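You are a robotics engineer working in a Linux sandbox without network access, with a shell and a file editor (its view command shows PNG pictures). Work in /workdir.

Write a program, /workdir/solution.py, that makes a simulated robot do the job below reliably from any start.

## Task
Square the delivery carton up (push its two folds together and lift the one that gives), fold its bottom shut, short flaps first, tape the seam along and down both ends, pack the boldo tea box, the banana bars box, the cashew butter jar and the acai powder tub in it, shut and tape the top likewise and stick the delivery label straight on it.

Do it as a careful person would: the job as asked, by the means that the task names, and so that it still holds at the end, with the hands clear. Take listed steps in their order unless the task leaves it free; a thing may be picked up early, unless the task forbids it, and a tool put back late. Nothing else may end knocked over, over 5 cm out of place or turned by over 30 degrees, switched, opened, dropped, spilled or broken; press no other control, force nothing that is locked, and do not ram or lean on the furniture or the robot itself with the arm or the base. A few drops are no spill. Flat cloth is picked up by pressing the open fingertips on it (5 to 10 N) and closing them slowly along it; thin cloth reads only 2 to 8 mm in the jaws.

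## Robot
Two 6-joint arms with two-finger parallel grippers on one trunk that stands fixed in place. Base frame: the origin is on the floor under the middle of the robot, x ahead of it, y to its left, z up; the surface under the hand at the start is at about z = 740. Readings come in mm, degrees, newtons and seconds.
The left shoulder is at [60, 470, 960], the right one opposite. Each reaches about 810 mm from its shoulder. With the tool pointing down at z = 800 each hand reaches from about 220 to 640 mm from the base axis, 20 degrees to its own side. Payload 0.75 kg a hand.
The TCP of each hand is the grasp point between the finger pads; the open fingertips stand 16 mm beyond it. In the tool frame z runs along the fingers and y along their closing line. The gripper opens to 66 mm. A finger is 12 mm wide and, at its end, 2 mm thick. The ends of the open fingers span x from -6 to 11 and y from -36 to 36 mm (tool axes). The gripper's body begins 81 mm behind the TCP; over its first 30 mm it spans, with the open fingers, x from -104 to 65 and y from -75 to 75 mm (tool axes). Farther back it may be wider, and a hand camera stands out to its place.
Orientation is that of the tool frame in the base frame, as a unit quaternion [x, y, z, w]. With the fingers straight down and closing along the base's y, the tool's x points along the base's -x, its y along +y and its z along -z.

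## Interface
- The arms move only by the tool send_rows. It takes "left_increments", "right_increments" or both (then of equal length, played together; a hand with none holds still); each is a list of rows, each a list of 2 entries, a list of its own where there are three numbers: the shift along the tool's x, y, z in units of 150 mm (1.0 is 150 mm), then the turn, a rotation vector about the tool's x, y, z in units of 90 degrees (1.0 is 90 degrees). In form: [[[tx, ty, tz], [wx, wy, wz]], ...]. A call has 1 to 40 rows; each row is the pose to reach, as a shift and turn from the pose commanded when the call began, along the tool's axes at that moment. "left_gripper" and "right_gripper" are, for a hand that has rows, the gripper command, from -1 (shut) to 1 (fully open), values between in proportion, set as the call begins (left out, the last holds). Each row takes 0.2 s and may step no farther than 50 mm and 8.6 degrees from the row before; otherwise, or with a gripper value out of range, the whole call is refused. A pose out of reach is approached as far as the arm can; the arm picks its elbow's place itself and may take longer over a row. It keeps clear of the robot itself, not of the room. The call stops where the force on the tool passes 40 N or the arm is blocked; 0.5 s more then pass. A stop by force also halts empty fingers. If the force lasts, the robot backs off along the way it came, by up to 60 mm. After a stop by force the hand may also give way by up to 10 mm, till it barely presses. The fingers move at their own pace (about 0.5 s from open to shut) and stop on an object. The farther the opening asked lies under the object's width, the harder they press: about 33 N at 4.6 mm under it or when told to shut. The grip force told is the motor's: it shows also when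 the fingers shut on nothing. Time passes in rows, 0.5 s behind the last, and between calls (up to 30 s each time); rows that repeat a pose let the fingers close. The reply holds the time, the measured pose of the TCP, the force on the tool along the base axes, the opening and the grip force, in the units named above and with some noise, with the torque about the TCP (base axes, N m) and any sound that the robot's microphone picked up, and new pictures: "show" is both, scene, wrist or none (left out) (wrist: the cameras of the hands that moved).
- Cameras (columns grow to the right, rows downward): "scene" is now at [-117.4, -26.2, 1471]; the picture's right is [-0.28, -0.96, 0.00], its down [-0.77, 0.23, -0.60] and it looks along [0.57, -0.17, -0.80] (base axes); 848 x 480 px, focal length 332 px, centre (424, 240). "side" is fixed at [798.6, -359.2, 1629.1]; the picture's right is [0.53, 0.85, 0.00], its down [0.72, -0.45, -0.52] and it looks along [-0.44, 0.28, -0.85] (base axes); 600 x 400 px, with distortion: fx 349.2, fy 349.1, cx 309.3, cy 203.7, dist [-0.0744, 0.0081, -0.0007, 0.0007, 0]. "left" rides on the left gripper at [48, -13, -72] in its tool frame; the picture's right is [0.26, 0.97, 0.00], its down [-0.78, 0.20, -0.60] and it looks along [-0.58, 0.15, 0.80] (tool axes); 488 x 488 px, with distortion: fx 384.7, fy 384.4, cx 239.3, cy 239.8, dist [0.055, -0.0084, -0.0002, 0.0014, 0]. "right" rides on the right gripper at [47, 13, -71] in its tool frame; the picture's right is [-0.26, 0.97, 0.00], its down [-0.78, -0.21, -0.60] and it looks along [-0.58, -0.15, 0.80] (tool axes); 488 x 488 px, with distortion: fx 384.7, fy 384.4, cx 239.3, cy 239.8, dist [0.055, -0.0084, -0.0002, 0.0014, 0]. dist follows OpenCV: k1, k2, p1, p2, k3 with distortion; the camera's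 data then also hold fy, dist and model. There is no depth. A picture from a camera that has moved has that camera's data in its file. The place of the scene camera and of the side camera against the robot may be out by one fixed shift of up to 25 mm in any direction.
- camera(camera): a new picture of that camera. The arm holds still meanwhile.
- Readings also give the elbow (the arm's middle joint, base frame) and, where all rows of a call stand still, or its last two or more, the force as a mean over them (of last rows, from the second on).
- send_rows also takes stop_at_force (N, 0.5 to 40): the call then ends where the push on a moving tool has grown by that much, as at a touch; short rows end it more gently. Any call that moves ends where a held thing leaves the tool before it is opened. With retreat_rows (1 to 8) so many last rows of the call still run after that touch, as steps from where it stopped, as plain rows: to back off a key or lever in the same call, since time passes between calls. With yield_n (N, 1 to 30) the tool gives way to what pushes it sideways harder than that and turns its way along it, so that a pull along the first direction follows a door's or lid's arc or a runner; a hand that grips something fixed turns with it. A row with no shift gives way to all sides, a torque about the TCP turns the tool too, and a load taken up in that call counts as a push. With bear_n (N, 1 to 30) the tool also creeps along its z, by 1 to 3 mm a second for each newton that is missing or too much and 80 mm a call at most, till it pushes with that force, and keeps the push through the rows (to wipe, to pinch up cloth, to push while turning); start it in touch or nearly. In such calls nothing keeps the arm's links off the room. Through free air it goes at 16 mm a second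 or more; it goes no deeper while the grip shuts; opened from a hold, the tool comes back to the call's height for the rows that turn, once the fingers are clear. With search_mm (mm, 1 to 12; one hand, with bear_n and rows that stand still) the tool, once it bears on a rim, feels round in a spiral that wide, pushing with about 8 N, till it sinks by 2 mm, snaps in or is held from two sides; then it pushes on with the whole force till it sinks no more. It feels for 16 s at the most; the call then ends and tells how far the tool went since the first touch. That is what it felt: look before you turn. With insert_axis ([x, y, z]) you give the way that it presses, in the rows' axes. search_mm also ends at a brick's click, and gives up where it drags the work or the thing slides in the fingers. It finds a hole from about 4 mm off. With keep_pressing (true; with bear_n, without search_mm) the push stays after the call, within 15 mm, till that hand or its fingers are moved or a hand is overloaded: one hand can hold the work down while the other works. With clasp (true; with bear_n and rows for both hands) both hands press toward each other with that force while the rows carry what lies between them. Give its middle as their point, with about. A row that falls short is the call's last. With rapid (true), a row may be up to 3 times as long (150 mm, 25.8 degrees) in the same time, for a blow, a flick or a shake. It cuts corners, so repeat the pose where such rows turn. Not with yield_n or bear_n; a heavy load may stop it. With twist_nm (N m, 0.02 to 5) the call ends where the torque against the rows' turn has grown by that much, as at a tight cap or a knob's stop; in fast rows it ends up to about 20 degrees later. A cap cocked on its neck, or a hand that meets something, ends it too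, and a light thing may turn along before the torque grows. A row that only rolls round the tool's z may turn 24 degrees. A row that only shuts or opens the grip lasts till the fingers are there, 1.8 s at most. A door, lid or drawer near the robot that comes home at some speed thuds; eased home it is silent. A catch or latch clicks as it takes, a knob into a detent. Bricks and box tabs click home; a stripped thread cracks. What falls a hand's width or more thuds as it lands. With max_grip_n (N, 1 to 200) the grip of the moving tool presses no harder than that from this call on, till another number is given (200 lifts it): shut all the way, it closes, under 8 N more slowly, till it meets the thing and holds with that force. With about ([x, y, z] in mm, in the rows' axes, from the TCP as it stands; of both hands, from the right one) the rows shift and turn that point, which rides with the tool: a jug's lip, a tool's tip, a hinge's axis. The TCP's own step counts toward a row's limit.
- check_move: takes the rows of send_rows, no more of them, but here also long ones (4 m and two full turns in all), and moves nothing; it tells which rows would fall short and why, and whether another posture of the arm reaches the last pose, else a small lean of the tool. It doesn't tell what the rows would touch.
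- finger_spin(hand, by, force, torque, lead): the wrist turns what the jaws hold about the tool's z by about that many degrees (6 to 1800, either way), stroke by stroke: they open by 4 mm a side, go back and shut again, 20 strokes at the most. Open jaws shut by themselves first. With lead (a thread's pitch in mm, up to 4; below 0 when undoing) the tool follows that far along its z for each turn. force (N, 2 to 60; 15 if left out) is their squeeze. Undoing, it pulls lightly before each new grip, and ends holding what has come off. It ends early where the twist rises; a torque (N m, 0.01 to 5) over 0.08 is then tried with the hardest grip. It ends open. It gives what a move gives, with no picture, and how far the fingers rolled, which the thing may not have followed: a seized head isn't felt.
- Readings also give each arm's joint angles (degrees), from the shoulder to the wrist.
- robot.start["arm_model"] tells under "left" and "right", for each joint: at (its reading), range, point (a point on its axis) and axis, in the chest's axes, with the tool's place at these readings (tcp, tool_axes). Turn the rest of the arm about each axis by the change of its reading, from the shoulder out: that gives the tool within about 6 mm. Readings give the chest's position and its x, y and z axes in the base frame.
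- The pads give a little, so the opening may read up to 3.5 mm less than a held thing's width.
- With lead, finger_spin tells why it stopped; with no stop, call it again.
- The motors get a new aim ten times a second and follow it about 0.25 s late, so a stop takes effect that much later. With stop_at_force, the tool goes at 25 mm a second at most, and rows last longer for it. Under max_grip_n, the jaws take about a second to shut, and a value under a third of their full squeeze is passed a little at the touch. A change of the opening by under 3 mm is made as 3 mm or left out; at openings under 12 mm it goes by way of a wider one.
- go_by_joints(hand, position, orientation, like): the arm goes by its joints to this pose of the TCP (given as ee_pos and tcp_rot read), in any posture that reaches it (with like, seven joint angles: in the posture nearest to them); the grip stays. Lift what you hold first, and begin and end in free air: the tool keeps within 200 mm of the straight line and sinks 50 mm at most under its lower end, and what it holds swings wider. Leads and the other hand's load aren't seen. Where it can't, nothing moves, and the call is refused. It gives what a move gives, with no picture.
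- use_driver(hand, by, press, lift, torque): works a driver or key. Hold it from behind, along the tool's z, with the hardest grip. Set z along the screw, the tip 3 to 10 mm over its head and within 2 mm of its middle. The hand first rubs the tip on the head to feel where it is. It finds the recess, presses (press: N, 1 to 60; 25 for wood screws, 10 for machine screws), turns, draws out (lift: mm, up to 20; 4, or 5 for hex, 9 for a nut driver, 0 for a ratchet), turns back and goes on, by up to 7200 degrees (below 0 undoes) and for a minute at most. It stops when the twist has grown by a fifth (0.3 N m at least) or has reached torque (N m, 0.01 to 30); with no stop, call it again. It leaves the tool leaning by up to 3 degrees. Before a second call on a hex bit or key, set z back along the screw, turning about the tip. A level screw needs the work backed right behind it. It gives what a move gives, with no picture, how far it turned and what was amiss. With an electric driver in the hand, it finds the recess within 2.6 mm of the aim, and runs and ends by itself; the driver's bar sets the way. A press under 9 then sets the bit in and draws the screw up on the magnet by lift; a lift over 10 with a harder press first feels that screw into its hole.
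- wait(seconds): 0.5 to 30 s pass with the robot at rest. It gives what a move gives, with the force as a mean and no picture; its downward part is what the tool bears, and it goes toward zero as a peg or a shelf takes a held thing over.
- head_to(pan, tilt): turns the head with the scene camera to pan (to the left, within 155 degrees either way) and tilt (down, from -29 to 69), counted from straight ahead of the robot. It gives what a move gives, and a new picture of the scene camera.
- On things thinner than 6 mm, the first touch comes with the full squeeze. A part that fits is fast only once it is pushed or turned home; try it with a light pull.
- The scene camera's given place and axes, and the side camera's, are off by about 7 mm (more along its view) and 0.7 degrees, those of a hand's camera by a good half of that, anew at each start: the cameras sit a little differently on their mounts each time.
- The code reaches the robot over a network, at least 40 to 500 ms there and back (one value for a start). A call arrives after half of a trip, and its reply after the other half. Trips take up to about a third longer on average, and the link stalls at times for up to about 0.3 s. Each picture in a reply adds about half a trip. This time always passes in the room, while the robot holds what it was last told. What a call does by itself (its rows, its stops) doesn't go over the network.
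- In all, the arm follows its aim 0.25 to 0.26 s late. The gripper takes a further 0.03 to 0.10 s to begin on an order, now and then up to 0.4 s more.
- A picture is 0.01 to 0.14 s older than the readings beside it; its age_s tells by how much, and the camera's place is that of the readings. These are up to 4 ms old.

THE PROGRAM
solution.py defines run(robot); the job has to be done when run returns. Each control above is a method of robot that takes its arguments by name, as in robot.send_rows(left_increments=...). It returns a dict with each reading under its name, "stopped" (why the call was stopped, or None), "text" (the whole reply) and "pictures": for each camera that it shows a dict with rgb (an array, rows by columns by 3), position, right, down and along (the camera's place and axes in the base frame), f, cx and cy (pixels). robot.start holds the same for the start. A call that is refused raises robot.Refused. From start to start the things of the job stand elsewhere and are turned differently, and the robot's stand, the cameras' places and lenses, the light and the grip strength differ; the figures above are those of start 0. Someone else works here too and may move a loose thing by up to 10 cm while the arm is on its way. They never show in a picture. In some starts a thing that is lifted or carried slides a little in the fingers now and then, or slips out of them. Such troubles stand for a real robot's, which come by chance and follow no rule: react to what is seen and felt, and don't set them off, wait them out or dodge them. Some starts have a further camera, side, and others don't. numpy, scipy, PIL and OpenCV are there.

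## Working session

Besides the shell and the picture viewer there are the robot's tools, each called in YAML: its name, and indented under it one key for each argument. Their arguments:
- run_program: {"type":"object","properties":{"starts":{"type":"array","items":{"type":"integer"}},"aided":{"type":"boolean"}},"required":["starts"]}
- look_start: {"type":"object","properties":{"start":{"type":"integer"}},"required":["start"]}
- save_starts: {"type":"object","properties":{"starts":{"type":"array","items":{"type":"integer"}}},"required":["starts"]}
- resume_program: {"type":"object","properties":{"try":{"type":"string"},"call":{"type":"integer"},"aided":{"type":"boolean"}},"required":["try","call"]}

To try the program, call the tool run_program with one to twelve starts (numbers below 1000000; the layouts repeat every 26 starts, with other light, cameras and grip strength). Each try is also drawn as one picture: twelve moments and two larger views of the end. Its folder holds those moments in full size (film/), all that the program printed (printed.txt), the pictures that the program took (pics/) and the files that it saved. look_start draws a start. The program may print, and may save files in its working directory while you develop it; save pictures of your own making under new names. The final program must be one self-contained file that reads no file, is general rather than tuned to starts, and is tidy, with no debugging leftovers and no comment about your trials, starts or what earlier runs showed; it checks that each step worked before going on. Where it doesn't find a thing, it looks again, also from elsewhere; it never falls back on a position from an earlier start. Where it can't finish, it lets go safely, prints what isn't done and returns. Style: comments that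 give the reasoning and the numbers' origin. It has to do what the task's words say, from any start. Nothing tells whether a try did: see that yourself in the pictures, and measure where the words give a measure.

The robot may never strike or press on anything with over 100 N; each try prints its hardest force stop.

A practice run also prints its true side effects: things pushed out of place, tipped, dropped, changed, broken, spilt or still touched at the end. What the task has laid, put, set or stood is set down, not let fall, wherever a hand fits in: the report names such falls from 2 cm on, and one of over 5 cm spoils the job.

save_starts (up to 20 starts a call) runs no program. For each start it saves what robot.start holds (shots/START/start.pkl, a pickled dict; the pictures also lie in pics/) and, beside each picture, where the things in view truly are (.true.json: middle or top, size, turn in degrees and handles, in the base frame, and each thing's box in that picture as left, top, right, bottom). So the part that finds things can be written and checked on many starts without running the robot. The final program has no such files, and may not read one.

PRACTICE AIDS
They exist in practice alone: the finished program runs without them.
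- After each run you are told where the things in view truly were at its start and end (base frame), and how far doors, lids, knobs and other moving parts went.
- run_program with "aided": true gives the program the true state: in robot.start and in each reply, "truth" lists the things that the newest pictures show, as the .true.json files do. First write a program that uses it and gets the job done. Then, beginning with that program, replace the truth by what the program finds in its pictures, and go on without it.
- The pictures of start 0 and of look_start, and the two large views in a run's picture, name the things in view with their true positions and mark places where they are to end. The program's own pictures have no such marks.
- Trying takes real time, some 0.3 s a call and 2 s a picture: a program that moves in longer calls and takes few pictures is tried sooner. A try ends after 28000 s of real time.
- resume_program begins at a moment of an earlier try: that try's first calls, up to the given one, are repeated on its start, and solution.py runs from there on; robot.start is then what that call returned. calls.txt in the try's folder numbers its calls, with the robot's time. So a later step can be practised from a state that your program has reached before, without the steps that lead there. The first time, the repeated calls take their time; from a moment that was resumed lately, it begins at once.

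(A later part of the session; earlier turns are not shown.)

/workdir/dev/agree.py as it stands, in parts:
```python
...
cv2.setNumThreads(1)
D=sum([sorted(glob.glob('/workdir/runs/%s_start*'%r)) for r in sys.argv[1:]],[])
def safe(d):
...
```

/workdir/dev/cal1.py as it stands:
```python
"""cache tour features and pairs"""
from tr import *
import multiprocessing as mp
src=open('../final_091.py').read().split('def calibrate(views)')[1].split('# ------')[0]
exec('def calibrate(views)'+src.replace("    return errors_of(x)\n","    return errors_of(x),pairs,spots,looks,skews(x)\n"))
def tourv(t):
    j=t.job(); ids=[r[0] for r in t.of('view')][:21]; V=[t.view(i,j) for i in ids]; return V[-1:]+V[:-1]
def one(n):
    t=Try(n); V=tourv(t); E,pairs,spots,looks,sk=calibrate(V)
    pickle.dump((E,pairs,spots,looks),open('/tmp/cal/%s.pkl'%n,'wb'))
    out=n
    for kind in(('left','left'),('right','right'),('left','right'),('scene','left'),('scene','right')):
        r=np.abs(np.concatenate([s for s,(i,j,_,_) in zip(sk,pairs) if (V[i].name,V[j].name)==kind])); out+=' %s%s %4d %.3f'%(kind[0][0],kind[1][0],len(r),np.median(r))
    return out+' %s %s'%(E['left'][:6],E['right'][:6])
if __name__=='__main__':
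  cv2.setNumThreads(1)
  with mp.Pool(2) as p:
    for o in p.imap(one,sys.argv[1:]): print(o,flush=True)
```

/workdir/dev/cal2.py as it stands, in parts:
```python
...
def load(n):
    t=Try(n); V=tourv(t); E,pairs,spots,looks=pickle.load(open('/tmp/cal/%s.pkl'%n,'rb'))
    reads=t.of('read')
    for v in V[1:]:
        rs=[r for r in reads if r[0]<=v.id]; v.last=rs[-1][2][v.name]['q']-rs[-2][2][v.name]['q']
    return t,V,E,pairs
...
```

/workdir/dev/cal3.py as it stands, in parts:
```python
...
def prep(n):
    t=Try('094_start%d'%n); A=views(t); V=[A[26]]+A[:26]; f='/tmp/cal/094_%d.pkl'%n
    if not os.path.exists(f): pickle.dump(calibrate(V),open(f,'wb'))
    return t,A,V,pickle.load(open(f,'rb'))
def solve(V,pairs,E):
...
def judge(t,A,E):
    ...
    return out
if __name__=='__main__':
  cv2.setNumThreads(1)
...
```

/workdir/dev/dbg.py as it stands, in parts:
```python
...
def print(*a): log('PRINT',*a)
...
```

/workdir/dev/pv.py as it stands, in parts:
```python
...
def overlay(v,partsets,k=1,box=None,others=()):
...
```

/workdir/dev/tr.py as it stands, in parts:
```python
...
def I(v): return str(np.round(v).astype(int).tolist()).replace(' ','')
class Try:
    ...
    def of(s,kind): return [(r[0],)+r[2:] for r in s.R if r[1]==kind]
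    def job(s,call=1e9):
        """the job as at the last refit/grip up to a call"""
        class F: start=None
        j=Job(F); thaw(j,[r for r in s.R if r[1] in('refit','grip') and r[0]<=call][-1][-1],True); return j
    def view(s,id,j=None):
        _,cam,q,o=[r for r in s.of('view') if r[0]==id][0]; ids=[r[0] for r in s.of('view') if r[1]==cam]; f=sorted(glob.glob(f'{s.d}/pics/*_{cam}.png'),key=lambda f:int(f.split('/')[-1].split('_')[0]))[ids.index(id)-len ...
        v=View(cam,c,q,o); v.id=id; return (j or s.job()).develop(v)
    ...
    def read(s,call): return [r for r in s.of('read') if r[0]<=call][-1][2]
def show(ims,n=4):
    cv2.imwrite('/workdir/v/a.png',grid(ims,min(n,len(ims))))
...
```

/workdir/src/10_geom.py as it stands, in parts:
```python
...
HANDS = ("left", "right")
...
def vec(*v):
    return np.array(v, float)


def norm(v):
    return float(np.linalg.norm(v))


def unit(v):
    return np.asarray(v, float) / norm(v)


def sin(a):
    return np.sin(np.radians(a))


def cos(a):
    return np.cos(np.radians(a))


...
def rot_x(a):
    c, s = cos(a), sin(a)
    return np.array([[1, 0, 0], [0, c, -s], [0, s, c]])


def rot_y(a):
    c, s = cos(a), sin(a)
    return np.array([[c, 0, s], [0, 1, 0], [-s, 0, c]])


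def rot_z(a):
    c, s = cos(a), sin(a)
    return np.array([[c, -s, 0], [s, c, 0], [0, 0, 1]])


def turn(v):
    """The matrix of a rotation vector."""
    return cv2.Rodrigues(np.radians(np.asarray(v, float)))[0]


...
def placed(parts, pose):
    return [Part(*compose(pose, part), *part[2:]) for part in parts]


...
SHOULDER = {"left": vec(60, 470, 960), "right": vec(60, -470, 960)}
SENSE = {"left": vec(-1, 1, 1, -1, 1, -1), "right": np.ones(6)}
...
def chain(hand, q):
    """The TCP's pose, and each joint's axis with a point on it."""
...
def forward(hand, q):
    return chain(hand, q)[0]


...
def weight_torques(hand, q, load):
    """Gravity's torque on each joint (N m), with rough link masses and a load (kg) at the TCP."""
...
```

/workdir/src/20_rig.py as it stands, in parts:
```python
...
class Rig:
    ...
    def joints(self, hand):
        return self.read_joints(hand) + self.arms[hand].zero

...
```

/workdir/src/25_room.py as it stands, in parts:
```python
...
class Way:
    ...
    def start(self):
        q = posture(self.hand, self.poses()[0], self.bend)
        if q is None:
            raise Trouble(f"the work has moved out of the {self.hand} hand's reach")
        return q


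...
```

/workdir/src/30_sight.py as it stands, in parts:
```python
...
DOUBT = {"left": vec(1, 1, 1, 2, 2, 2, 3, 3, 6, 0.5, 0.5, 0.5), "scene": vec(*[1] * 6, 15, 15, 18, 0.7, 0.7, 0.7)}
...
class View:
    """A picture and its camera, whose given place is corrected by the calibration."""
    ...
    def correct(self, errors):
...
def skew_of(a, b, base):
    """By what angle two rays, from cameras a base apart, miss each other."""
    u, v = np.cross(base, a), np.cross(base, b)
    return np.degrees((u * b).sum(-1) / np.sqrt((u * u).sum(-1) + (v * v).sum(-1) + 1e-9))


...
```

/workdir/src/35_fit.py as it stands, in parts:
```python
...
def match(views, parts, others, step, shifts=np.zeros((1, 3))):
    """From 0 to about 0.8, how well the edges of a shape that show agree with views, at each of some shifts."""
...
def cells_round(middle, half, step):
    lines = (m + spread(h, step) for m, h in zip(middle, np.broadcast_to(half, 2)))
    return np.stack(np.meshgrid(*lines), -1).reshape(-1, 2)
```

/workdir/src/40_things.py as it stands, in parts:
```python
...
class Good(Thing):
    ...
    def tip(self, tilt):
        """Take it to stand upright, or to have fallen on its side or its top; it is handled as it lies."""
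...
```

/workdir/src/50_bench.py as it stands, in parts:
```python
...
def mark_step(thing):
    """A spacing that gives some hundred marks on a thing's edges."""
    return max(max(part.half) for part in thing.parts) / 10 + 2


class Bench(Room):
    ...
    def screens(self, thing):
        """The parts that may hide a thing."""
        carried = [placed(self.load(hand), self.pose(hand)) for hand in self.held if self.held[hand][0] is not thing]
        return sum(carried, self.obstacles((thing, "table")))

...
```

```bash
cd /workdir/dev && cat > cal4.py <<'E'
from cal3 import *
def ext(V,pairs,E,kind):
    pairs=[(i,j,u[::3],v[::3]) for i,j,u,v in pairs]
    for k,v in enumerate(V[1:]):
        q=v.joints[v.name]; prev=V[k].joints[v.name]
        v.feat=dict(none=0*q,gain=(q-vec(50,10,100,0,0,0))/100,flex=weight_torques(v.name,q,0)*vec(0,.2,.3,1,1,0),back=np.sign(q-prev)*.3,grav=np.sign(weight_torques(v.name,q,0))*.3,sin=sin(q),cos=cos(q),lens=0*q)[kind]; v.q0=q
    def place(x):
        e={name: part * DOUBT[name] for name, part in zip(DOUBT, x[:36].reshape(3, -1))}; V[0].correct(e)
        for v in V[1:]:
            g=x[36:42] if v.name=='left' else x[42:]; v.correct({v.name:e[v.name]+np.r_[g*v.feat,np.zeros(6)]})
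        return e
    def lens(v,u,x):
        if kind!='lens': return u
        a=x[36:].reshape(3,4)[list(DOUBT).index(v.name)]; p=u[:,:2]/u[:,2:]; p=p*(1+.01*a[0]+.01*a[1]*(p*p).sum(1,keepdims=True))+.01*a[2:]; p=np.c_[p,np.ones(len(p))]; return p/np.linalg.norm(p,axis=1,keepdims=True)
    def skews(x):
        place(x); return np.concatenate([skew_of(lens(V[i],u,x) @ V[i].axes.T, lens(V[j],v,x) @ V[j].axes.T, V[j].eye - V[i].eye) for i, j, u, v in pairs])
    x=np.r_[np.concatenate([E[n]/DOUBT[n] for n in DOUBT]),np.zeros(12)]
    for scale in (.3,.15,.15,.06,.06,.06):
        r=skews(x); J=np.column_stack([(skews(x+s)-r)/1e-3 for s in np.eye(48)*1e-3]); w=0.9/scale**2/(1+(r/scale)**2)**2
        x=x-np.linalg.solve(J.T*w@J+np.eye(48),J.T@(w*r)+x)
    return '%s %.3f %s'%(kind,np.median(abs(r)),np.round(x[36:],2).tolist())
def one(n):
    t,A,V,(E,pairs,spots,looks,sk)=prep(n)
    return '%d\n'%n+'\n'.join(ext(V,pairs,E,k) for k in 'none gain flex back grav sin cos lens'.split())
if __name__=='__main__':
  cv2.setNumThreads(1)
  with mp.Pool(2) as p:
    for o in p.imap(one,map(int,sys.argv[1:])): print(o,flush=True)
E
time OMP_NUM_THREADS=1 OPENBLAS_NUM_THREADS=1 python3 cal4.py 84 32 43 49; sed -n '/^def chain/,$p' ../src/10_geom.py
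```

```text
84
none 0.061 [0.0, 0.0, 0.0, 0.0, 0.0, 0.0, 0.0, 0.0, 0.0, 0.0, 0.0, 0.0]
gain 0.043 [0.14, 0.21, 0.08, -0.01, 0.05, -0.01, -0.15, -0.2, 0.06, 0.04, -0.33, 0.06]
flex 0.054 [0.0, 0.0, -0.01, -0.2, -0.16, 0.0, 0.0, -0.18, 0.18, 0.13, 0.03, 0.0]
back 0.054 [-0.03, -0.03, 0.0, -0.02, 0.0, 0.08, 0.12, 0.15, 0.3, 0.23, 0.04, -0.05]
grav 0.057 [0.0, -0.04, 0.06, -0.14, -0.07, -0.01, 0.0, -0.06, -0.08, 0.19, 0.12, -0.22]
sin 0.042 [0.11, 0.1, -0.07, -0.0, 0.02, -0.01, -0.12, -0.14, -0.3, 0.04, -0.2, 0.1]
cos 0.046 [0.05, 0.08, 0.05, 0.03, -0.03, 0.03, -0.22, -0.59, -0.15, 0.05, 0.27, -0.13]
lens 0.056 [0.48, -0.26, 0.01, 0.01, 0.08, 0.08, 0.22, -0.29, -0.49, 0.85, -0.74, 0.48]
32
none 0.059 [0.0, 0.0, 0.0, 0.0, 0.0, 0.0, 0.0, 0.0, 0.0, 0.0, 0.0, 0.0]
gain 0.043 [0.11, 0.19, 0.03, 0.02, 0.05, -0.01, -0.17, -0.43, -0.08, 0.02, -0.36, 0.1]
flex 0.050 [0.0, 0.01, 0.0, -0.13, -0.11, 0.0, 0.0, -0.21, 0.18, 0.27, 0.25, 0.0]
back 0.052 [0.05, -0.05, -0.06, 0.02, -0.03, 0.13, 0.02, 0.16, 0.29, 0.2, 0.04, -0.07]
grav 0.053 [0.0, -0.05, 0.04, -0.17, -0.12, -0.02, 0.0, -0.09, -0.03, 0.19, 0.35, -0.04]
sin 0.042 [0.08, 0.09, -0.02, 0.03, 0.04, -0.01, -0.11, -0.22, -0.24, 0.02, -0.18, 0.15]
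cos 0.044 [0.02, -0.1, 0.08, 0.0, 0.06, -0.01, -0.28, -0.3, -0.1, 0.08, 0.27, -0.06]
lens 0.053 [0.48, -0.24, 0.19, -0.12, 0.16, 0.49, 0.27, -0.05, -0.55, 0.64, -0.81, 0.41]
43
none 0.056 [0.0, 0.0, 0.0, 0.0, 0.0, 0.0, 0.0, 0.0, 0.0, 0.0, 0.0, 0.0]
gain 0.046 [-0.03, -0.17, -0.05, -0.08, 0.08, -0.03, -0.25, -0.5, -0.25, -0.03, -0.24, 0.04]
flex 0.045 [0.0, -0.11, 0.12, -0.34, -0.25, 0.0, 0.0, -0.12, 0.13, 0.28, 0.25, 0.0]
back 0.050 [-0.16, 0.0, -0.01, -0.14, -0.01, -0.35, -0.23, 0.04, 0.09, -0.01, 0.01, -0.07]
grav 0.051 [0.0, -0.09, 0.05, -0.32, -0.15, -0.13, 0.0, -0.07, -0.1, 0.17, 0.14, 0.08]
sin 0.046 [0.23, 0.0, -0.36, -0.06, 0.18, 0.03, -0.18, -0.26, 0.22, -0.03, -0.15, 0.04]
cos 0.049 [0.05, 0.16, 0.11, 0.17, -0.15, 0.06, -0.14, 0.28, -0.01, -0.01, 0.07, -0.0]
lens 0.055 [0.27, -0.02, 0.02, 0.42, -0.18, -0.26, -0.36, 0.08, -0.62, 0.17, -0.19, -0.07]
49
none 0.053 [0.0, 0.0, 0.0, 0.0, 0.0, 0.0, 0.0, 0.0, 0.0, 0.0, 0.0, 0.0]
gain 0.046 [0.04, 0.08, 0.14, 0.01, -0.02, -0.01, 0.37, 0.59, 0.21, 0.01, 0.11, -0.02]
flex 0.045 [0.0, 0.02, 0.03, 0.24, 0.16, 0.0, 0.0, 0.03, -0.21, -0.31, -0.18, 0.0]
back 0.047 [-0.01, -0.01, -0.02, -0.01, -0.02, 0.11, 0.25, -0.04, -0.08, 0.03, 0.11, -0.0]
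grav 0.048 [0.0, 0.08, 0.02, 0.19, 0.13, -0.21, 0.0, 0.09, 0.08, -0.22, -0.07, 0.03]
sin 0.048 [-0.03, -0.02, -0.13, 0.01, -0.04, -0.0, 0.21, 0.26, -0.03, 0.02, 0.01, -0.03]
cos 0.050 [-0.03, -0.05, -0.09, 0.0, 0.0, -0.02, -0.06, -0.16, 0.02, 0.04, 0.05, 0.01]
lens 0.051 [-0.45, 0.07, -0.24, -0.1, -0.02, 0.45, 0.58, -0.1, -0.06, -0.06, 0.1, 0.18]
def chain(hand, q):
    """The TCP's pose, and each joint's axis with a point on it."""
    q = q * SENSE[hand]
    waist = rot_z(q[0])
    upper = waist @ rot_y(q[1])
    fore = upper @ rot_y(q[2] - 90)
    rolled = fore @ rot_x(q[3])
    bent = rolled @ rot_y(q[4])
    shoulder = SHOULDER[hand]
    elbow = shoulder + upper @ ELBOW
    wrist = elbow + fore[:, 0] * FOREARM
    axes = np.array([Z, waist[:, 1], waist[:, 1], fore[:, 0], rolled[:, 1], bent[:, 0]])
    pose = wrist + bent[:, 0] * HAND, bent @ rot_x(q[5]) @ rot_y(90)
    return pose, axes * SENSE[hand][:, None], np.array([shoulder, shoulder, elbow, wrist, wrist, wrist])


def forward(hand, q):
    return chain(hand, q)[0]


def stretch(hand, pose):
    """How far the wrist is from the shoulder."""
    return norm(pose[0] - pose[1][:, 2] * HAND - SHOULDER[hand])


def posture(hand, pose, bend=1):
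    """The joint angles for a pose with the wrist bent to the side of that sign; None if out of reach."""
    p, R = pose
    d = p - R[:, 2] * HAND - SHOULDER[hand]
    far, upper = norm(d), norm(ELBOW)
    if not 100 < far < STRETCH:
        return None
    crank = atan2(ELBOW[0], ELBOW[2])
    waist = atan2(d[1], d[0])
    lift = atan2(np.hypot(d[0], d[1]), d[2]) - crank \
        - acos((upper ** 2 + far ** 2 - FOREARM ** 2) / (2 * upper * far))
    elbow = 180 + crank - acos((upper ** 2 + FOREARM ** 2 - far ** 2) / (2 * upper * FOREARM))
    M = (rot_z(waist) @ rot_y(lift + elbow - 90)).T @ R @ rot_y(-90)
    s = np.sign(bend)
    q = SENSE[hand] * (waist, lift, elbow, atan2(s * M[1, 0], -s * M[2, 0]), s * acos(M[0, 0]),
                       atan2(s * M[0, 1], s * M[0, 2]))
    return q if np.all(q >= LOWEST) and np.all(q <= HIGHEST) and abs(q[4]) >= BENT else None


def weight_torques(hand, q, load):
    """Gravity's torque on each joint (N m), with rough link masses and a load (kg) at the TCP."""
    (p, R), axes, points = chain(hand, q)
    torques = np.zeros(6)
    for mass, at, joints in ((0.85, points[2], 2), (0.6, points[3], 3),
                             (0.7, p - 100 * R[:, 2], 6), (load, p, 6)):
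        arms = np.cross(at - points[:joints], -Z)
        torques[:joints] += mass * 9.81e-3 * (arms * axes[:joints]).sum(1)
    return torques


real	1m20.633s
user	2m36.529s
sys	0m0.256s
```

```bash
cd /workdir/dev && python3 - <<'E'
s=open('cal4.py').read()
s=s.replace("lens=0*q)[kind]","lens=0*q).get(kind,0*q)")
s=s.replace("        return e\n","""            if kind in('base','both'): v.eye=v.eye+4*g[:3]
            if kind in('tilt','both'): T=turn(g[3:]*(.5,.5,0)); v.eye=SHOULDER[v.name]+T@(v.eye-SHOULDER[v.name]); v.axes=T@v.axes
            if kind=='links':
                _,ax,P=chain(v.name,v.q0); v.eye=v.eye+4*g[:3]+3*g[3]*unit(P[2]-P[1])+3*g[4]*unit(P[3]-P[2])+3*g[5]*ax[1]
        return e
""")
s=s.replace("'none gain flex back grav sin cos lens'","'base tilt both links'").replace("np.round(x[36:],2).tolist())","str(np.round(x[36:],2).tolist())+str(place(x)['left'][:9])+str(place(x)['right'][:9]))")
open('cal4.py','w').write(s)
E
time OMP_NUM_THREADS=1 OPENBLAS_NUM_THREADS=1 python3 cal4.py 84 32 43 49
```

```text
84
base 0.057 [-0.2, 0.11, 0.63, 0.0, 0.0, 0.0, -0.03, -0.27, -0.56, 0.0, 0.0, 0.0][-0.7  0.   0.2  0.2 -0.2 -0.   0.8  1.4  5.8][-1.1 -0.3 -0.3  5.  -1.7 -3.6  2.4  2.5  5.7]
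tilt 0.054 [0.0, 0.0, 0.0, -0.08, -0.51, 0.0, 0.0, 0.0, 0.0, 0.28, 0.44, 0.0][-0.7  0.1  0.2  0.2 -0.2 -0.   0.1  1.6  6. ][-1.3 -0.3 -0.4  5.  -1.6 -3.6  2.1  2.3  5.5]
both 0.052 [-0.2, 0.42, 0.0, -0.14, -0.52, 0.0, -0.02, -0.58, 0.09, 0.42, 0.49, 0.0][-0.7  0.1  0.2  0.2 -0.2 -0.   0.1  1.4  5.8][-1.  -0.3 -0.4  5.  -1.6 -3.6  2.2  1.8  5.4]
links 0.053 [-0.15, 0.16, 0.09, 0.25, 0.04, -0.22, -0.09, -0.3, -0.01, -0.64, 0.37, -0.1][-0.7 -0.   0.2  0.1 -0.2 -0.   0.9  1.3  5.9][-1.2 -0.2 -0.3  5.1 -1.7 -3.5  2.8  2.4  4.9]
32
base 0.052 [0.16, 0.37, 0.88, 0.0, 0.0, 0.0, -0.28, -0.29, -0.81, 0.0, 0.0, 0.0][-0.5  0.   0.2  0.2 -0.2 -0.3  2.7 -2.1 -5.6][-1.3 -0.5 -0.2  5.  -1.7 -3.8  1.   2.3 -0. ]
tilt 0.049 [0.0, 0.0, 0.0, -0.09, -0.48, 0.0, 0.0, 0.0, 0.0, 0.06, 0.71, 0.0][-0.6  0.1  0.2  0.2 -0.2 -0.1  2.4 -1.8 -5.6][-1.3 -0.5 -0.2  5.  -1.6 -3.7  0.7  2.  -0.2]
both 0.048 [0.15, 0.44, -0.05, -0.21, -0.48, 0.0, -0.24, -0.38, 0.14, 0.16, 0.73, 0.0][-0.5  0.1  0.2  0.2 -0.2 -0.2  2.4 -2.  -5.7][-1.3 -0.5 -0.2  5.  -1.6 -3.7  0.6  1.7 -0.2]
links 0.047 [0.17, 0.11, 0.28, 0.03, -0.19, -0.25, -0.29, -0.05, -0.17, -0.88, 0.32, 0.01][-0.5 -0.   0.2  0.2 -0.2 -0.3  2.8 -2.1 -5.7][-1.4 -0.4 -0.1  5.1 -1.7 -3.9  1.6  2.6 -1. ]
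43
base 0.049 [0.53, -0.2, 0.89, 0.0, 0.0, 0.0, -0.52, 0.04, -0.82, 0.0, 0.0, 0.0][ 0.4 -0.1  0.2 -2.9  2.7  3.6 -0.5 -0.3 -7.1][ 1.1 -0.3 -0.4 -1.  -0.9 -1.2  5.   3.3  4.8]
tilt 0.045 [0.0, 0.0, 0.0, 0.02, -0.41, 0.0, 0.0, 0.0, 0.0, -0.14, 0.54, 0.0][ 0.2 -0.2  0.2 -2.9  2.7  3.8 -1.2 -0.9 -7.1][ 1.4 -0.3 -0.5 -1.  -0.9 -1.1  4.4  3.1  4.7]
both 0.043 [0.54, -0.45, -0.07, 0.03, -0.48, 0.0, -0.52, 0.32, 0.12, -0.32, 0.58, 0.0][ 0.4 -0.2  0.2 -2.9  2.7  3.8 -1.4  0.1 -7.2][ 1.  -0.4 -0.5 -1.  -0.9 -1.2  4.5  3.1  4.7]
links 0.048 [0.52, -0.09, 0.79, 0.06, 0.14, 0.15, -0.5, -0.09, -0.74, 0.11, 0.42, -0.08][ 0.3 -0.1  0.2 -2.9  2.7  3.6 -0.6 -0.3 -7.3][ 1.2 -0.3 -0.4 -1.  -0.9 -1.1  5.2  3.   4.9]
49
base 0.046 [-0.66, 0.33, -0.76, 0.0, 0.0, 0.0, 0.74, -0.42, 0.79, 0.0, 0.0, 0.0][ 0.5  0.1  0.  -1.2 -0.8  1.  -3.7 -2.1 -2.9][-1.2  0.4  0.3  3.9  0.7  1.3  1.1 -1.4  1. ]
tilt 0.044 [0.0, 0.0, 0.0, 0.19, 0.46, 0.0, 0.0, 0.0, 0.0, 0.14, -0.27, 0.0][ 0.7  0.1  0.1 -1.2 -0.8  1.  -3.  -2.1 -3.1][-1.7  0.5  0.3  3.9  0.7  1.4  2.3 -0.9  1.2]
both 0.042 [-0.65, 0.48, -0.13, -0.03, 0.46, 0.0, 0.71, -0.58, 0.15, 0.21, -0.34, 0.0][ 0.5  0.1  0.  -1.2 -0.8  1.  -2.9 -2.3 -3. ][-1.1  0.5  0.3  3.9  0.6  1.5  2.3 -1.1  1.1]
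links 0.044 [-0.71, 0.06, -0.9, -0.18, -0.24, 0.45, 0.77, -0.17, 0.94, -0.47, 0.03, 0.1][ 0.5  0.1  0.  -1.2 -0.8  1.1 -4.2 -1.8 -2.9][-1.3  0.4  0.3  3.9  0.7  1.3  1.6 -1.1  0.9]
real	0m38.479s
user	1m13.858s
sys	0m0.199s
```

```bash
cd /workdir/dev && cat > cal5.py <<'E'
from cal3 import *
def twists(v):
    h=v.name; q=v.joints[h]; (p,R),ax,P=chain(h,q); T={}
    up=rot_z(q[0]*SENSE[h][0])@rot_y(q[1]); fore=up@rot_y(q[2]-90); rolled=fore@rot_x(q[3]*SENSE[h][3]); bent=rolled@rot_y(q[4])
    for n,F,at in(('base',np.eye(3),P[0]),('waist',rot_z(q[0]*SENSE[h][0]),P[0]),('upper',up,P[0]),('fore',fore,P[2]),('rolled',rolled,P[3]),('bent',bent,P[3])):
        for k in range(3): T[n+'R'+'xyz'[k]]=(F[:,k],at,0*X); T[n+'T'+'xyz'[k]]=(0*X,at,5*F[:,k])
    W=weight_torques(h,q,0)
    for k in range(6):
        for n,f in(('gain',(q[k]-(50,10,100,0,0,0)[k])/100),('sin',sin(q[k])),('cos',cos(q[k])),('flex',W[k]*(0,.2,.3,1,1,0)[k])): T[n+str(k+1)]=(ax[k]*f,P[k],0*X)
    return T
def one(a):
    n,hand=a
    t,A,V,(E,pairs,spots,looks,sk)=prep(n)
    pairs=[(i,j,u,v) for i,j,u,v in pairs if V[i].name==V[j].name==hand]; H=[v for v in V if v.name==hand]
    for v in H: v.T=twists(v)
    names=list(H[0].T)
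    def skews(x):
        for v in H:
            v.correct({hand:x[:12]*DOUBT[hand]})
            for g,k in zip(x[12:],names):
                if g: w,at,s=v.T[k]; R=turn(w*g); v.eye=at+R@(v.eye-at)+s*g; v.axes=R@v.axes
        return np.concatenate([skew_of(u @ V[i].axes.T, v @ V[j].axes.T, V[j].eye - V[i].eye) for i, j, u, v in pairs])
    x=np.r_[E[hand]/DOUBT[hand],np.zeros(len(names))]; r=skews(x); J=np.column_stack([(skews(x+s)-r)/1e-3 for s in np.eye(len(x))*1e-3])
    def fitk(K):
        K=list(range(12))+K; d=np.zeros(len(K)); A=J[:,K]
        for s in(.15,.1,.1):
            w=.3/s**2/(1+((r+A@d)/s)**2)**2; d=-np.linalg.solve(A.T*w@A+np.eye(len(K)),A.T@(w*r)+x[K])
        return np.median(abs(r+A@d)),d
    K=[]; out='%d %s %.3f'%(n,hand,fitk([])[0])
    for _ in range(4):
        k=min((k for k in range(12,len(x)) if k not in K),key=lambda k:fitk(K+[k])[0]); K.append(k); m,d=fitk(K); out+=' | %s %.2f %.3f'%(names[k-12],d[-1],m)
    return out
if __name__=='__main__':
  cv2.setNumThreads(1)
  with mp.Pool(2) as p:
    for o in p.imap(one,[(int(n),h) for n in sys.argv[1:] for h in HANDS]): print(o,flush=True)
E
time OMP_NUM_THREADS=1 OPENBLAS_NUM_THREADS=1 python3 cal5.py 84 32 43 49 78 44 36; python3 -c "
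import pickle;s=pickle.load(open('../shots/84/start.pkl','rb'));m=s['arm_model']['right'];print(str(m)[:900])"
```

```text
84 left 0.039 | upperRz 0.02 0.039 | cos3 -0.01 0.039 | gain5 0.02 0.038 | bentRx 0.07 0.038
84 right 0.057 | sin6 0.14 0.045 | bentRx 1.21 0.039 | cos4 0.08 0.036 | cos1 0.10 0.034
32 left 0.033 | upperRz -0.04 0.031 | cos5 0.06 0.031 | sin1 0.04 0.030 | waistRx -0.02 0.030
32 right 0.061 | sin6 0.12 0.052 | sin3 -0.48 0.043 | sin5 -0.12 0.039 | flex4 -0.09 0.039
43 left 0.053 | gain4 -0.06 0.046 | gain2 -0.18 0.041 | sin5 0.06 0.039 | cos4 0.06 0.038
43 right 0.033 | waistTx 0.21 0.030 | foreTz -0.04 0.029 | bentTx -0.39 0.029 | sin2 -0.01 0.029
49 left 0.040 | cos2 -0.11 0.040 | foreTz -0.09 0.039 | cos4 0.01 0.039 | waistTy 0.05 0.039
49 right 0.038 | rolledTx 0.38 0.032 | gain2 0.13 0.030 | bentRx 0.40 0.030 | bentTx 0.46 0.030
78 left 0.041 | rolledTy -0.02 0.041 | gain4 -0.01 0.040 | upperRz 0.04 0.040 | foreRz -0.02 0.040
78 right 0.032 | cos6 0.03 0.032 | sin4 0.00 0.032 | sin6 0.01 0.031 | rolledTy -0.02 0.031
44 left 0.054 | upperRx 0.06 0.048 | cos4 0.09 0.043 | rolledRz -0.02 0.042 | foreRz -0.06 0.041
44 right 0.033 | sin5 -0.04 0.031 | cos2 -0.08 0.031 | cos4 0.02 0.030 | rolledRy -0.45 0.029
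36 left 0.037 | gain3 0.04 0.036 | waistTy -0.05 0.036 | cos4 -0.01 0.035 | cos3 0.20 0.035
36 right 0.031 | gain4 0.01 0.029 | bentRx -0.76 0.028 | bentRz -0.00 0.028 | gain1 0.00 0.028
{'at': [26.37, -5.5, 0.0, 106.89, -0.16, 79.52, 26.28], 'range': [[-175.0, 175.0], [-104.0, 70.0], [0.0, 0.0], [2.0, 178.0], [-175.0, 175.0], [-105.0, 126.0], [-175.0, 175.0]], 'point': [[60.0, -470.0, -48.1], [60.0, -470.0, 0.0], [60.0, -470.0, 0.0], [87.3, -456.4, 304.3], [263.0, -369.4, 264.8], [350.8, -325.8, 245.1], [349.5, -326.8, 140.3]], 'axis': [[0.0, 0.0, 1.0], [-0.4442, 0.8959, 0.0], [0.0, 0.0, 0.0], [-0.4442, 0.8959, 0.0], [0.8783, 0.4354, -0.1975], [-0.4447, 0.8957, -0.0027], [-0.0131, -0.0095, -0.9999]], 'slides': [False, False, False, False, False, False, False], 'tcp': [348.3, -327.7, 45.4], 'tool_axes': [[-0.9999, -0.0012, 0.0123], [-0.0013, 1.0, -0.0095], [-0.0123, -0.0095, -0.9999]]}
real	0m6.009s
user	0m11.041s
sys	0m0.333s
```

```bash
cd /workdir/dev && cat > cal6.py <<'E'
from cal3 import *
LAM=[.5]
def correct(self, errors):
    zero, shift, tilt = np.split(errors[self.name], (6, 9))
    self.eye, self.axes = self.given[0] + self.given[1] @ shift, self.given[1] @ turn(tilt)
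    if self.name in HANDS:
        q = self.joints[self.name]; p0=forward(self.name,q)[0]; (p,_),ax,P=chain(self.name,q+LAM[0]*zero)
        R=turn(zero@ax); d=np.radians(zero)@np.cross(ax,p-P)
        self.eye, self.axes = p0+d + R @ (self.eye - p0), R @ self.axes
    return self
def one(n):
    t,A,V,(E,pairs,spots,looks,sk)=prep(n); View.correct=correct; out='%d'%n
    pairs=[(i,j,u[::2],v[::2]) for i,j,u,v in pairs]
    for LAM[0] in(0,.5,1):
        e=solve(V,pairs,E); P=[v.correct(e) for v in V]; out+='\n  %.1f'%LAM[0]
        for kind in(('left','left'),('right','right'),('left','right')):
            out+=' %.3f'%np.median(abs(np.concatenate([skew_of(u @ P[i].axes.T, v @ P[j].axes.T, P[j].eye - P[i].eye) for i, j, u, v in pairs if (V[i].name,V[j].name)==kind])))
        out+=' %s %s'%(e['right'][:6],judge(t,A,e))
    return out
if __name__=='__main__':
  cv2.setNumThreads(1)
  with mp.Pool(2) as p:
    for o in p.imap(one,map(int,sys.argv[1:])): print(o,flush=True)
E
time OMP_NUM_THREADS=1 OPENBLAS_NUM_THREADS=1 python3 cal6.py 84 32 43 44
```

```text
84
  0.0 0.048 0.058 0.070 [-1.3 -0.2 -0.3  5.  -1.7  1. ]  tape [-3,5] z770 bold [-1,1] z740 cart [-4,3] z741
  0.5 0.049 0.063 0.071 [-1.3 -0.2 -0.3  5.  -1.7 -3.6]  tape [-4,5] z770 bold [0,1] z740 cart [-4,3] z742
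  1.0 0.045 0.062 0.066 [-1.1 -0.1 -0.3  5.  -1.6 -3.9]  tape [-4,3] z769 bold [1,0] z739 cart [-3,1] z742
32
  0.0 0.040 0.062 0.060 [-1.4 -0.3 -0.1  5.1 -1.7  1.6]  tape [-3,9] z770 bold [-1,-1] z741 cart [-1,3] z742
  0.5 0.042 0.069 0.066 [-1.4 -0.3 -0.1  5.  -1.7 -3.8]  tape [-3,9] z770 bold [-1,-2] z741 cart [-1,3] z743
  1.0 0.039 0.066 0.063 [-1.3 -0.2 -0.1  5.  -1.6 -3.7]  tape [-3,4] z770 bold [0,-3] z741 cart [-3,0] z743
43
  0.0 0.068 0.046 0.063 [ 1.3 -0.2 -0.4 -1.  -1.  -2.2]  tape [-1,3] z774 bold [-2,0] z742 cart [-3,1] z744 cart [-3,1] z745
  0.5 0.059 0.042 0.064 [ 1.4 -0.2 -0.4 -1.  -1.  -1.1]  tape [0,3] z774 bold [-2,0] z743 cart [-3,1] z744 cart [-3,1] z744
  1.0 0.070 0.041 0.068 [ 1.4 -0.3 -0.4 -1.  -1.  -0.3]  tape [1,4] z773 bold [-1,0] z743 cart [-1,2] z744 cart [-1,1] z744
44
  0.0 0.068 0.033 0.059 [-1.  -0.  -0.2  1.5 -0.  -0.6]  tape [-1,1] z768 bold [-1,0] z741 cart [-3,1] z740 cart [-3,1] z740
  0.5 0.057 0.033 0.048 [-1.  -0.  -0.1  1.5 -0.  -1. ]  tape [-1,1] z768 bold [0,0] z741 cart [-3,1] z740 cart [-3,1] z740
  1.0 0.052 0.032 0.048 [-0.9  0.  -0.2  1.5 -0.  -0.9]  tape [-1,1] z768 bold [0,0] z740 cart [-3,1] z740 cart [-3,0] z740
real	0m35.002s
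user	1m7.872s
sys	0m0.435s
```

```bash
cd /workdir/dev; cat > agree2.py <<'E'
from tr import *
import multiprocessing as mp
def one(d):
    t=Try(d); out=[]
    if not t.cal: return out
    F={r[0]:r for r in t.of('fitted')}
    for c,name,ids,b in t.of('refit'):
        if len(ids)==2 and name not in('carton','label'):
            j=t.job(c); th=next(x for x in [j.gun,*j.berths] if x.name==name)
            if norm(F[c][2][:2]-th.state[:2])>12: continue
            if isinstance(th,Good): th.tip(getattr(th,'tilt',0))
            th.state=s=F[c][2].copy(); v=t.view(ids[1],j); o=j.screens(th); st=mark_step(th)
            cells=cells_round((0,0),21,2)@np.eye(2,3); m=match([v],th.parts,o,st,cells); dd=cells[m.argmax()]
            im=None
            if norm(dd)>4.5 and m.max()>.25:
                im=cv2.resize(overlay(v,[th.parts,placed(th.parts,(dd,np.eye(3)))]),(300,300),interpolation=cv2.INTER_AREA); cv2.putText(im,'%s %s %.2f/%.2f'%(d[-2:],I(dd[:2]),m.max(),m[len(m)//2]),(3,14),0,.5,(0,0,255),1)
            out.append((name,norm(dd),m.max(),im))
    return out
cv2.setNumThreads(1)
D=sum([sorted(glob.glob('/workdir/runs/%s_start*'%r)) for r in sys.argv[1:]],[])
with mp.Pool(2) as p: O=sum(p.map(one,D),[])
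for n in set(o[0] for o in O):
    a=np.array([o[1:3] for o in O if o[0]==n]); print(n,len(a),np.percentile(a[:,0],[50,80,95]),np.round(100*np.percentile(a[:,1],[3,10,50])))
ims=[o[3] for o in sorted(O,key=lambda o:-o[1]) if o[3] is not None]; print(len(ims)); show(ims[:15],5)
E
time OMP_NUM_THREADS=1 OPENBLAS_NUM_THREADS=1 python3 agree2.py 087 088 090 092
```

```text
cashew butter jar 89 [0.  2.  4.3] [27. 29. 36.]
boldo tea box 113 [ 2.   6.  24.2] [ 7. 14. 41.]
tape gun 81 [0.  2.  6.3] [35. 39. 44.]
banana bars box 98 [0.  2.5 8.4] [31. 39. 52.]
acai powder tub 83 [ 0.   2.  14.1] [14. 20. 36.]
29
real	0m9.792s
user	0m14.811s
sys	0m1.542s
```

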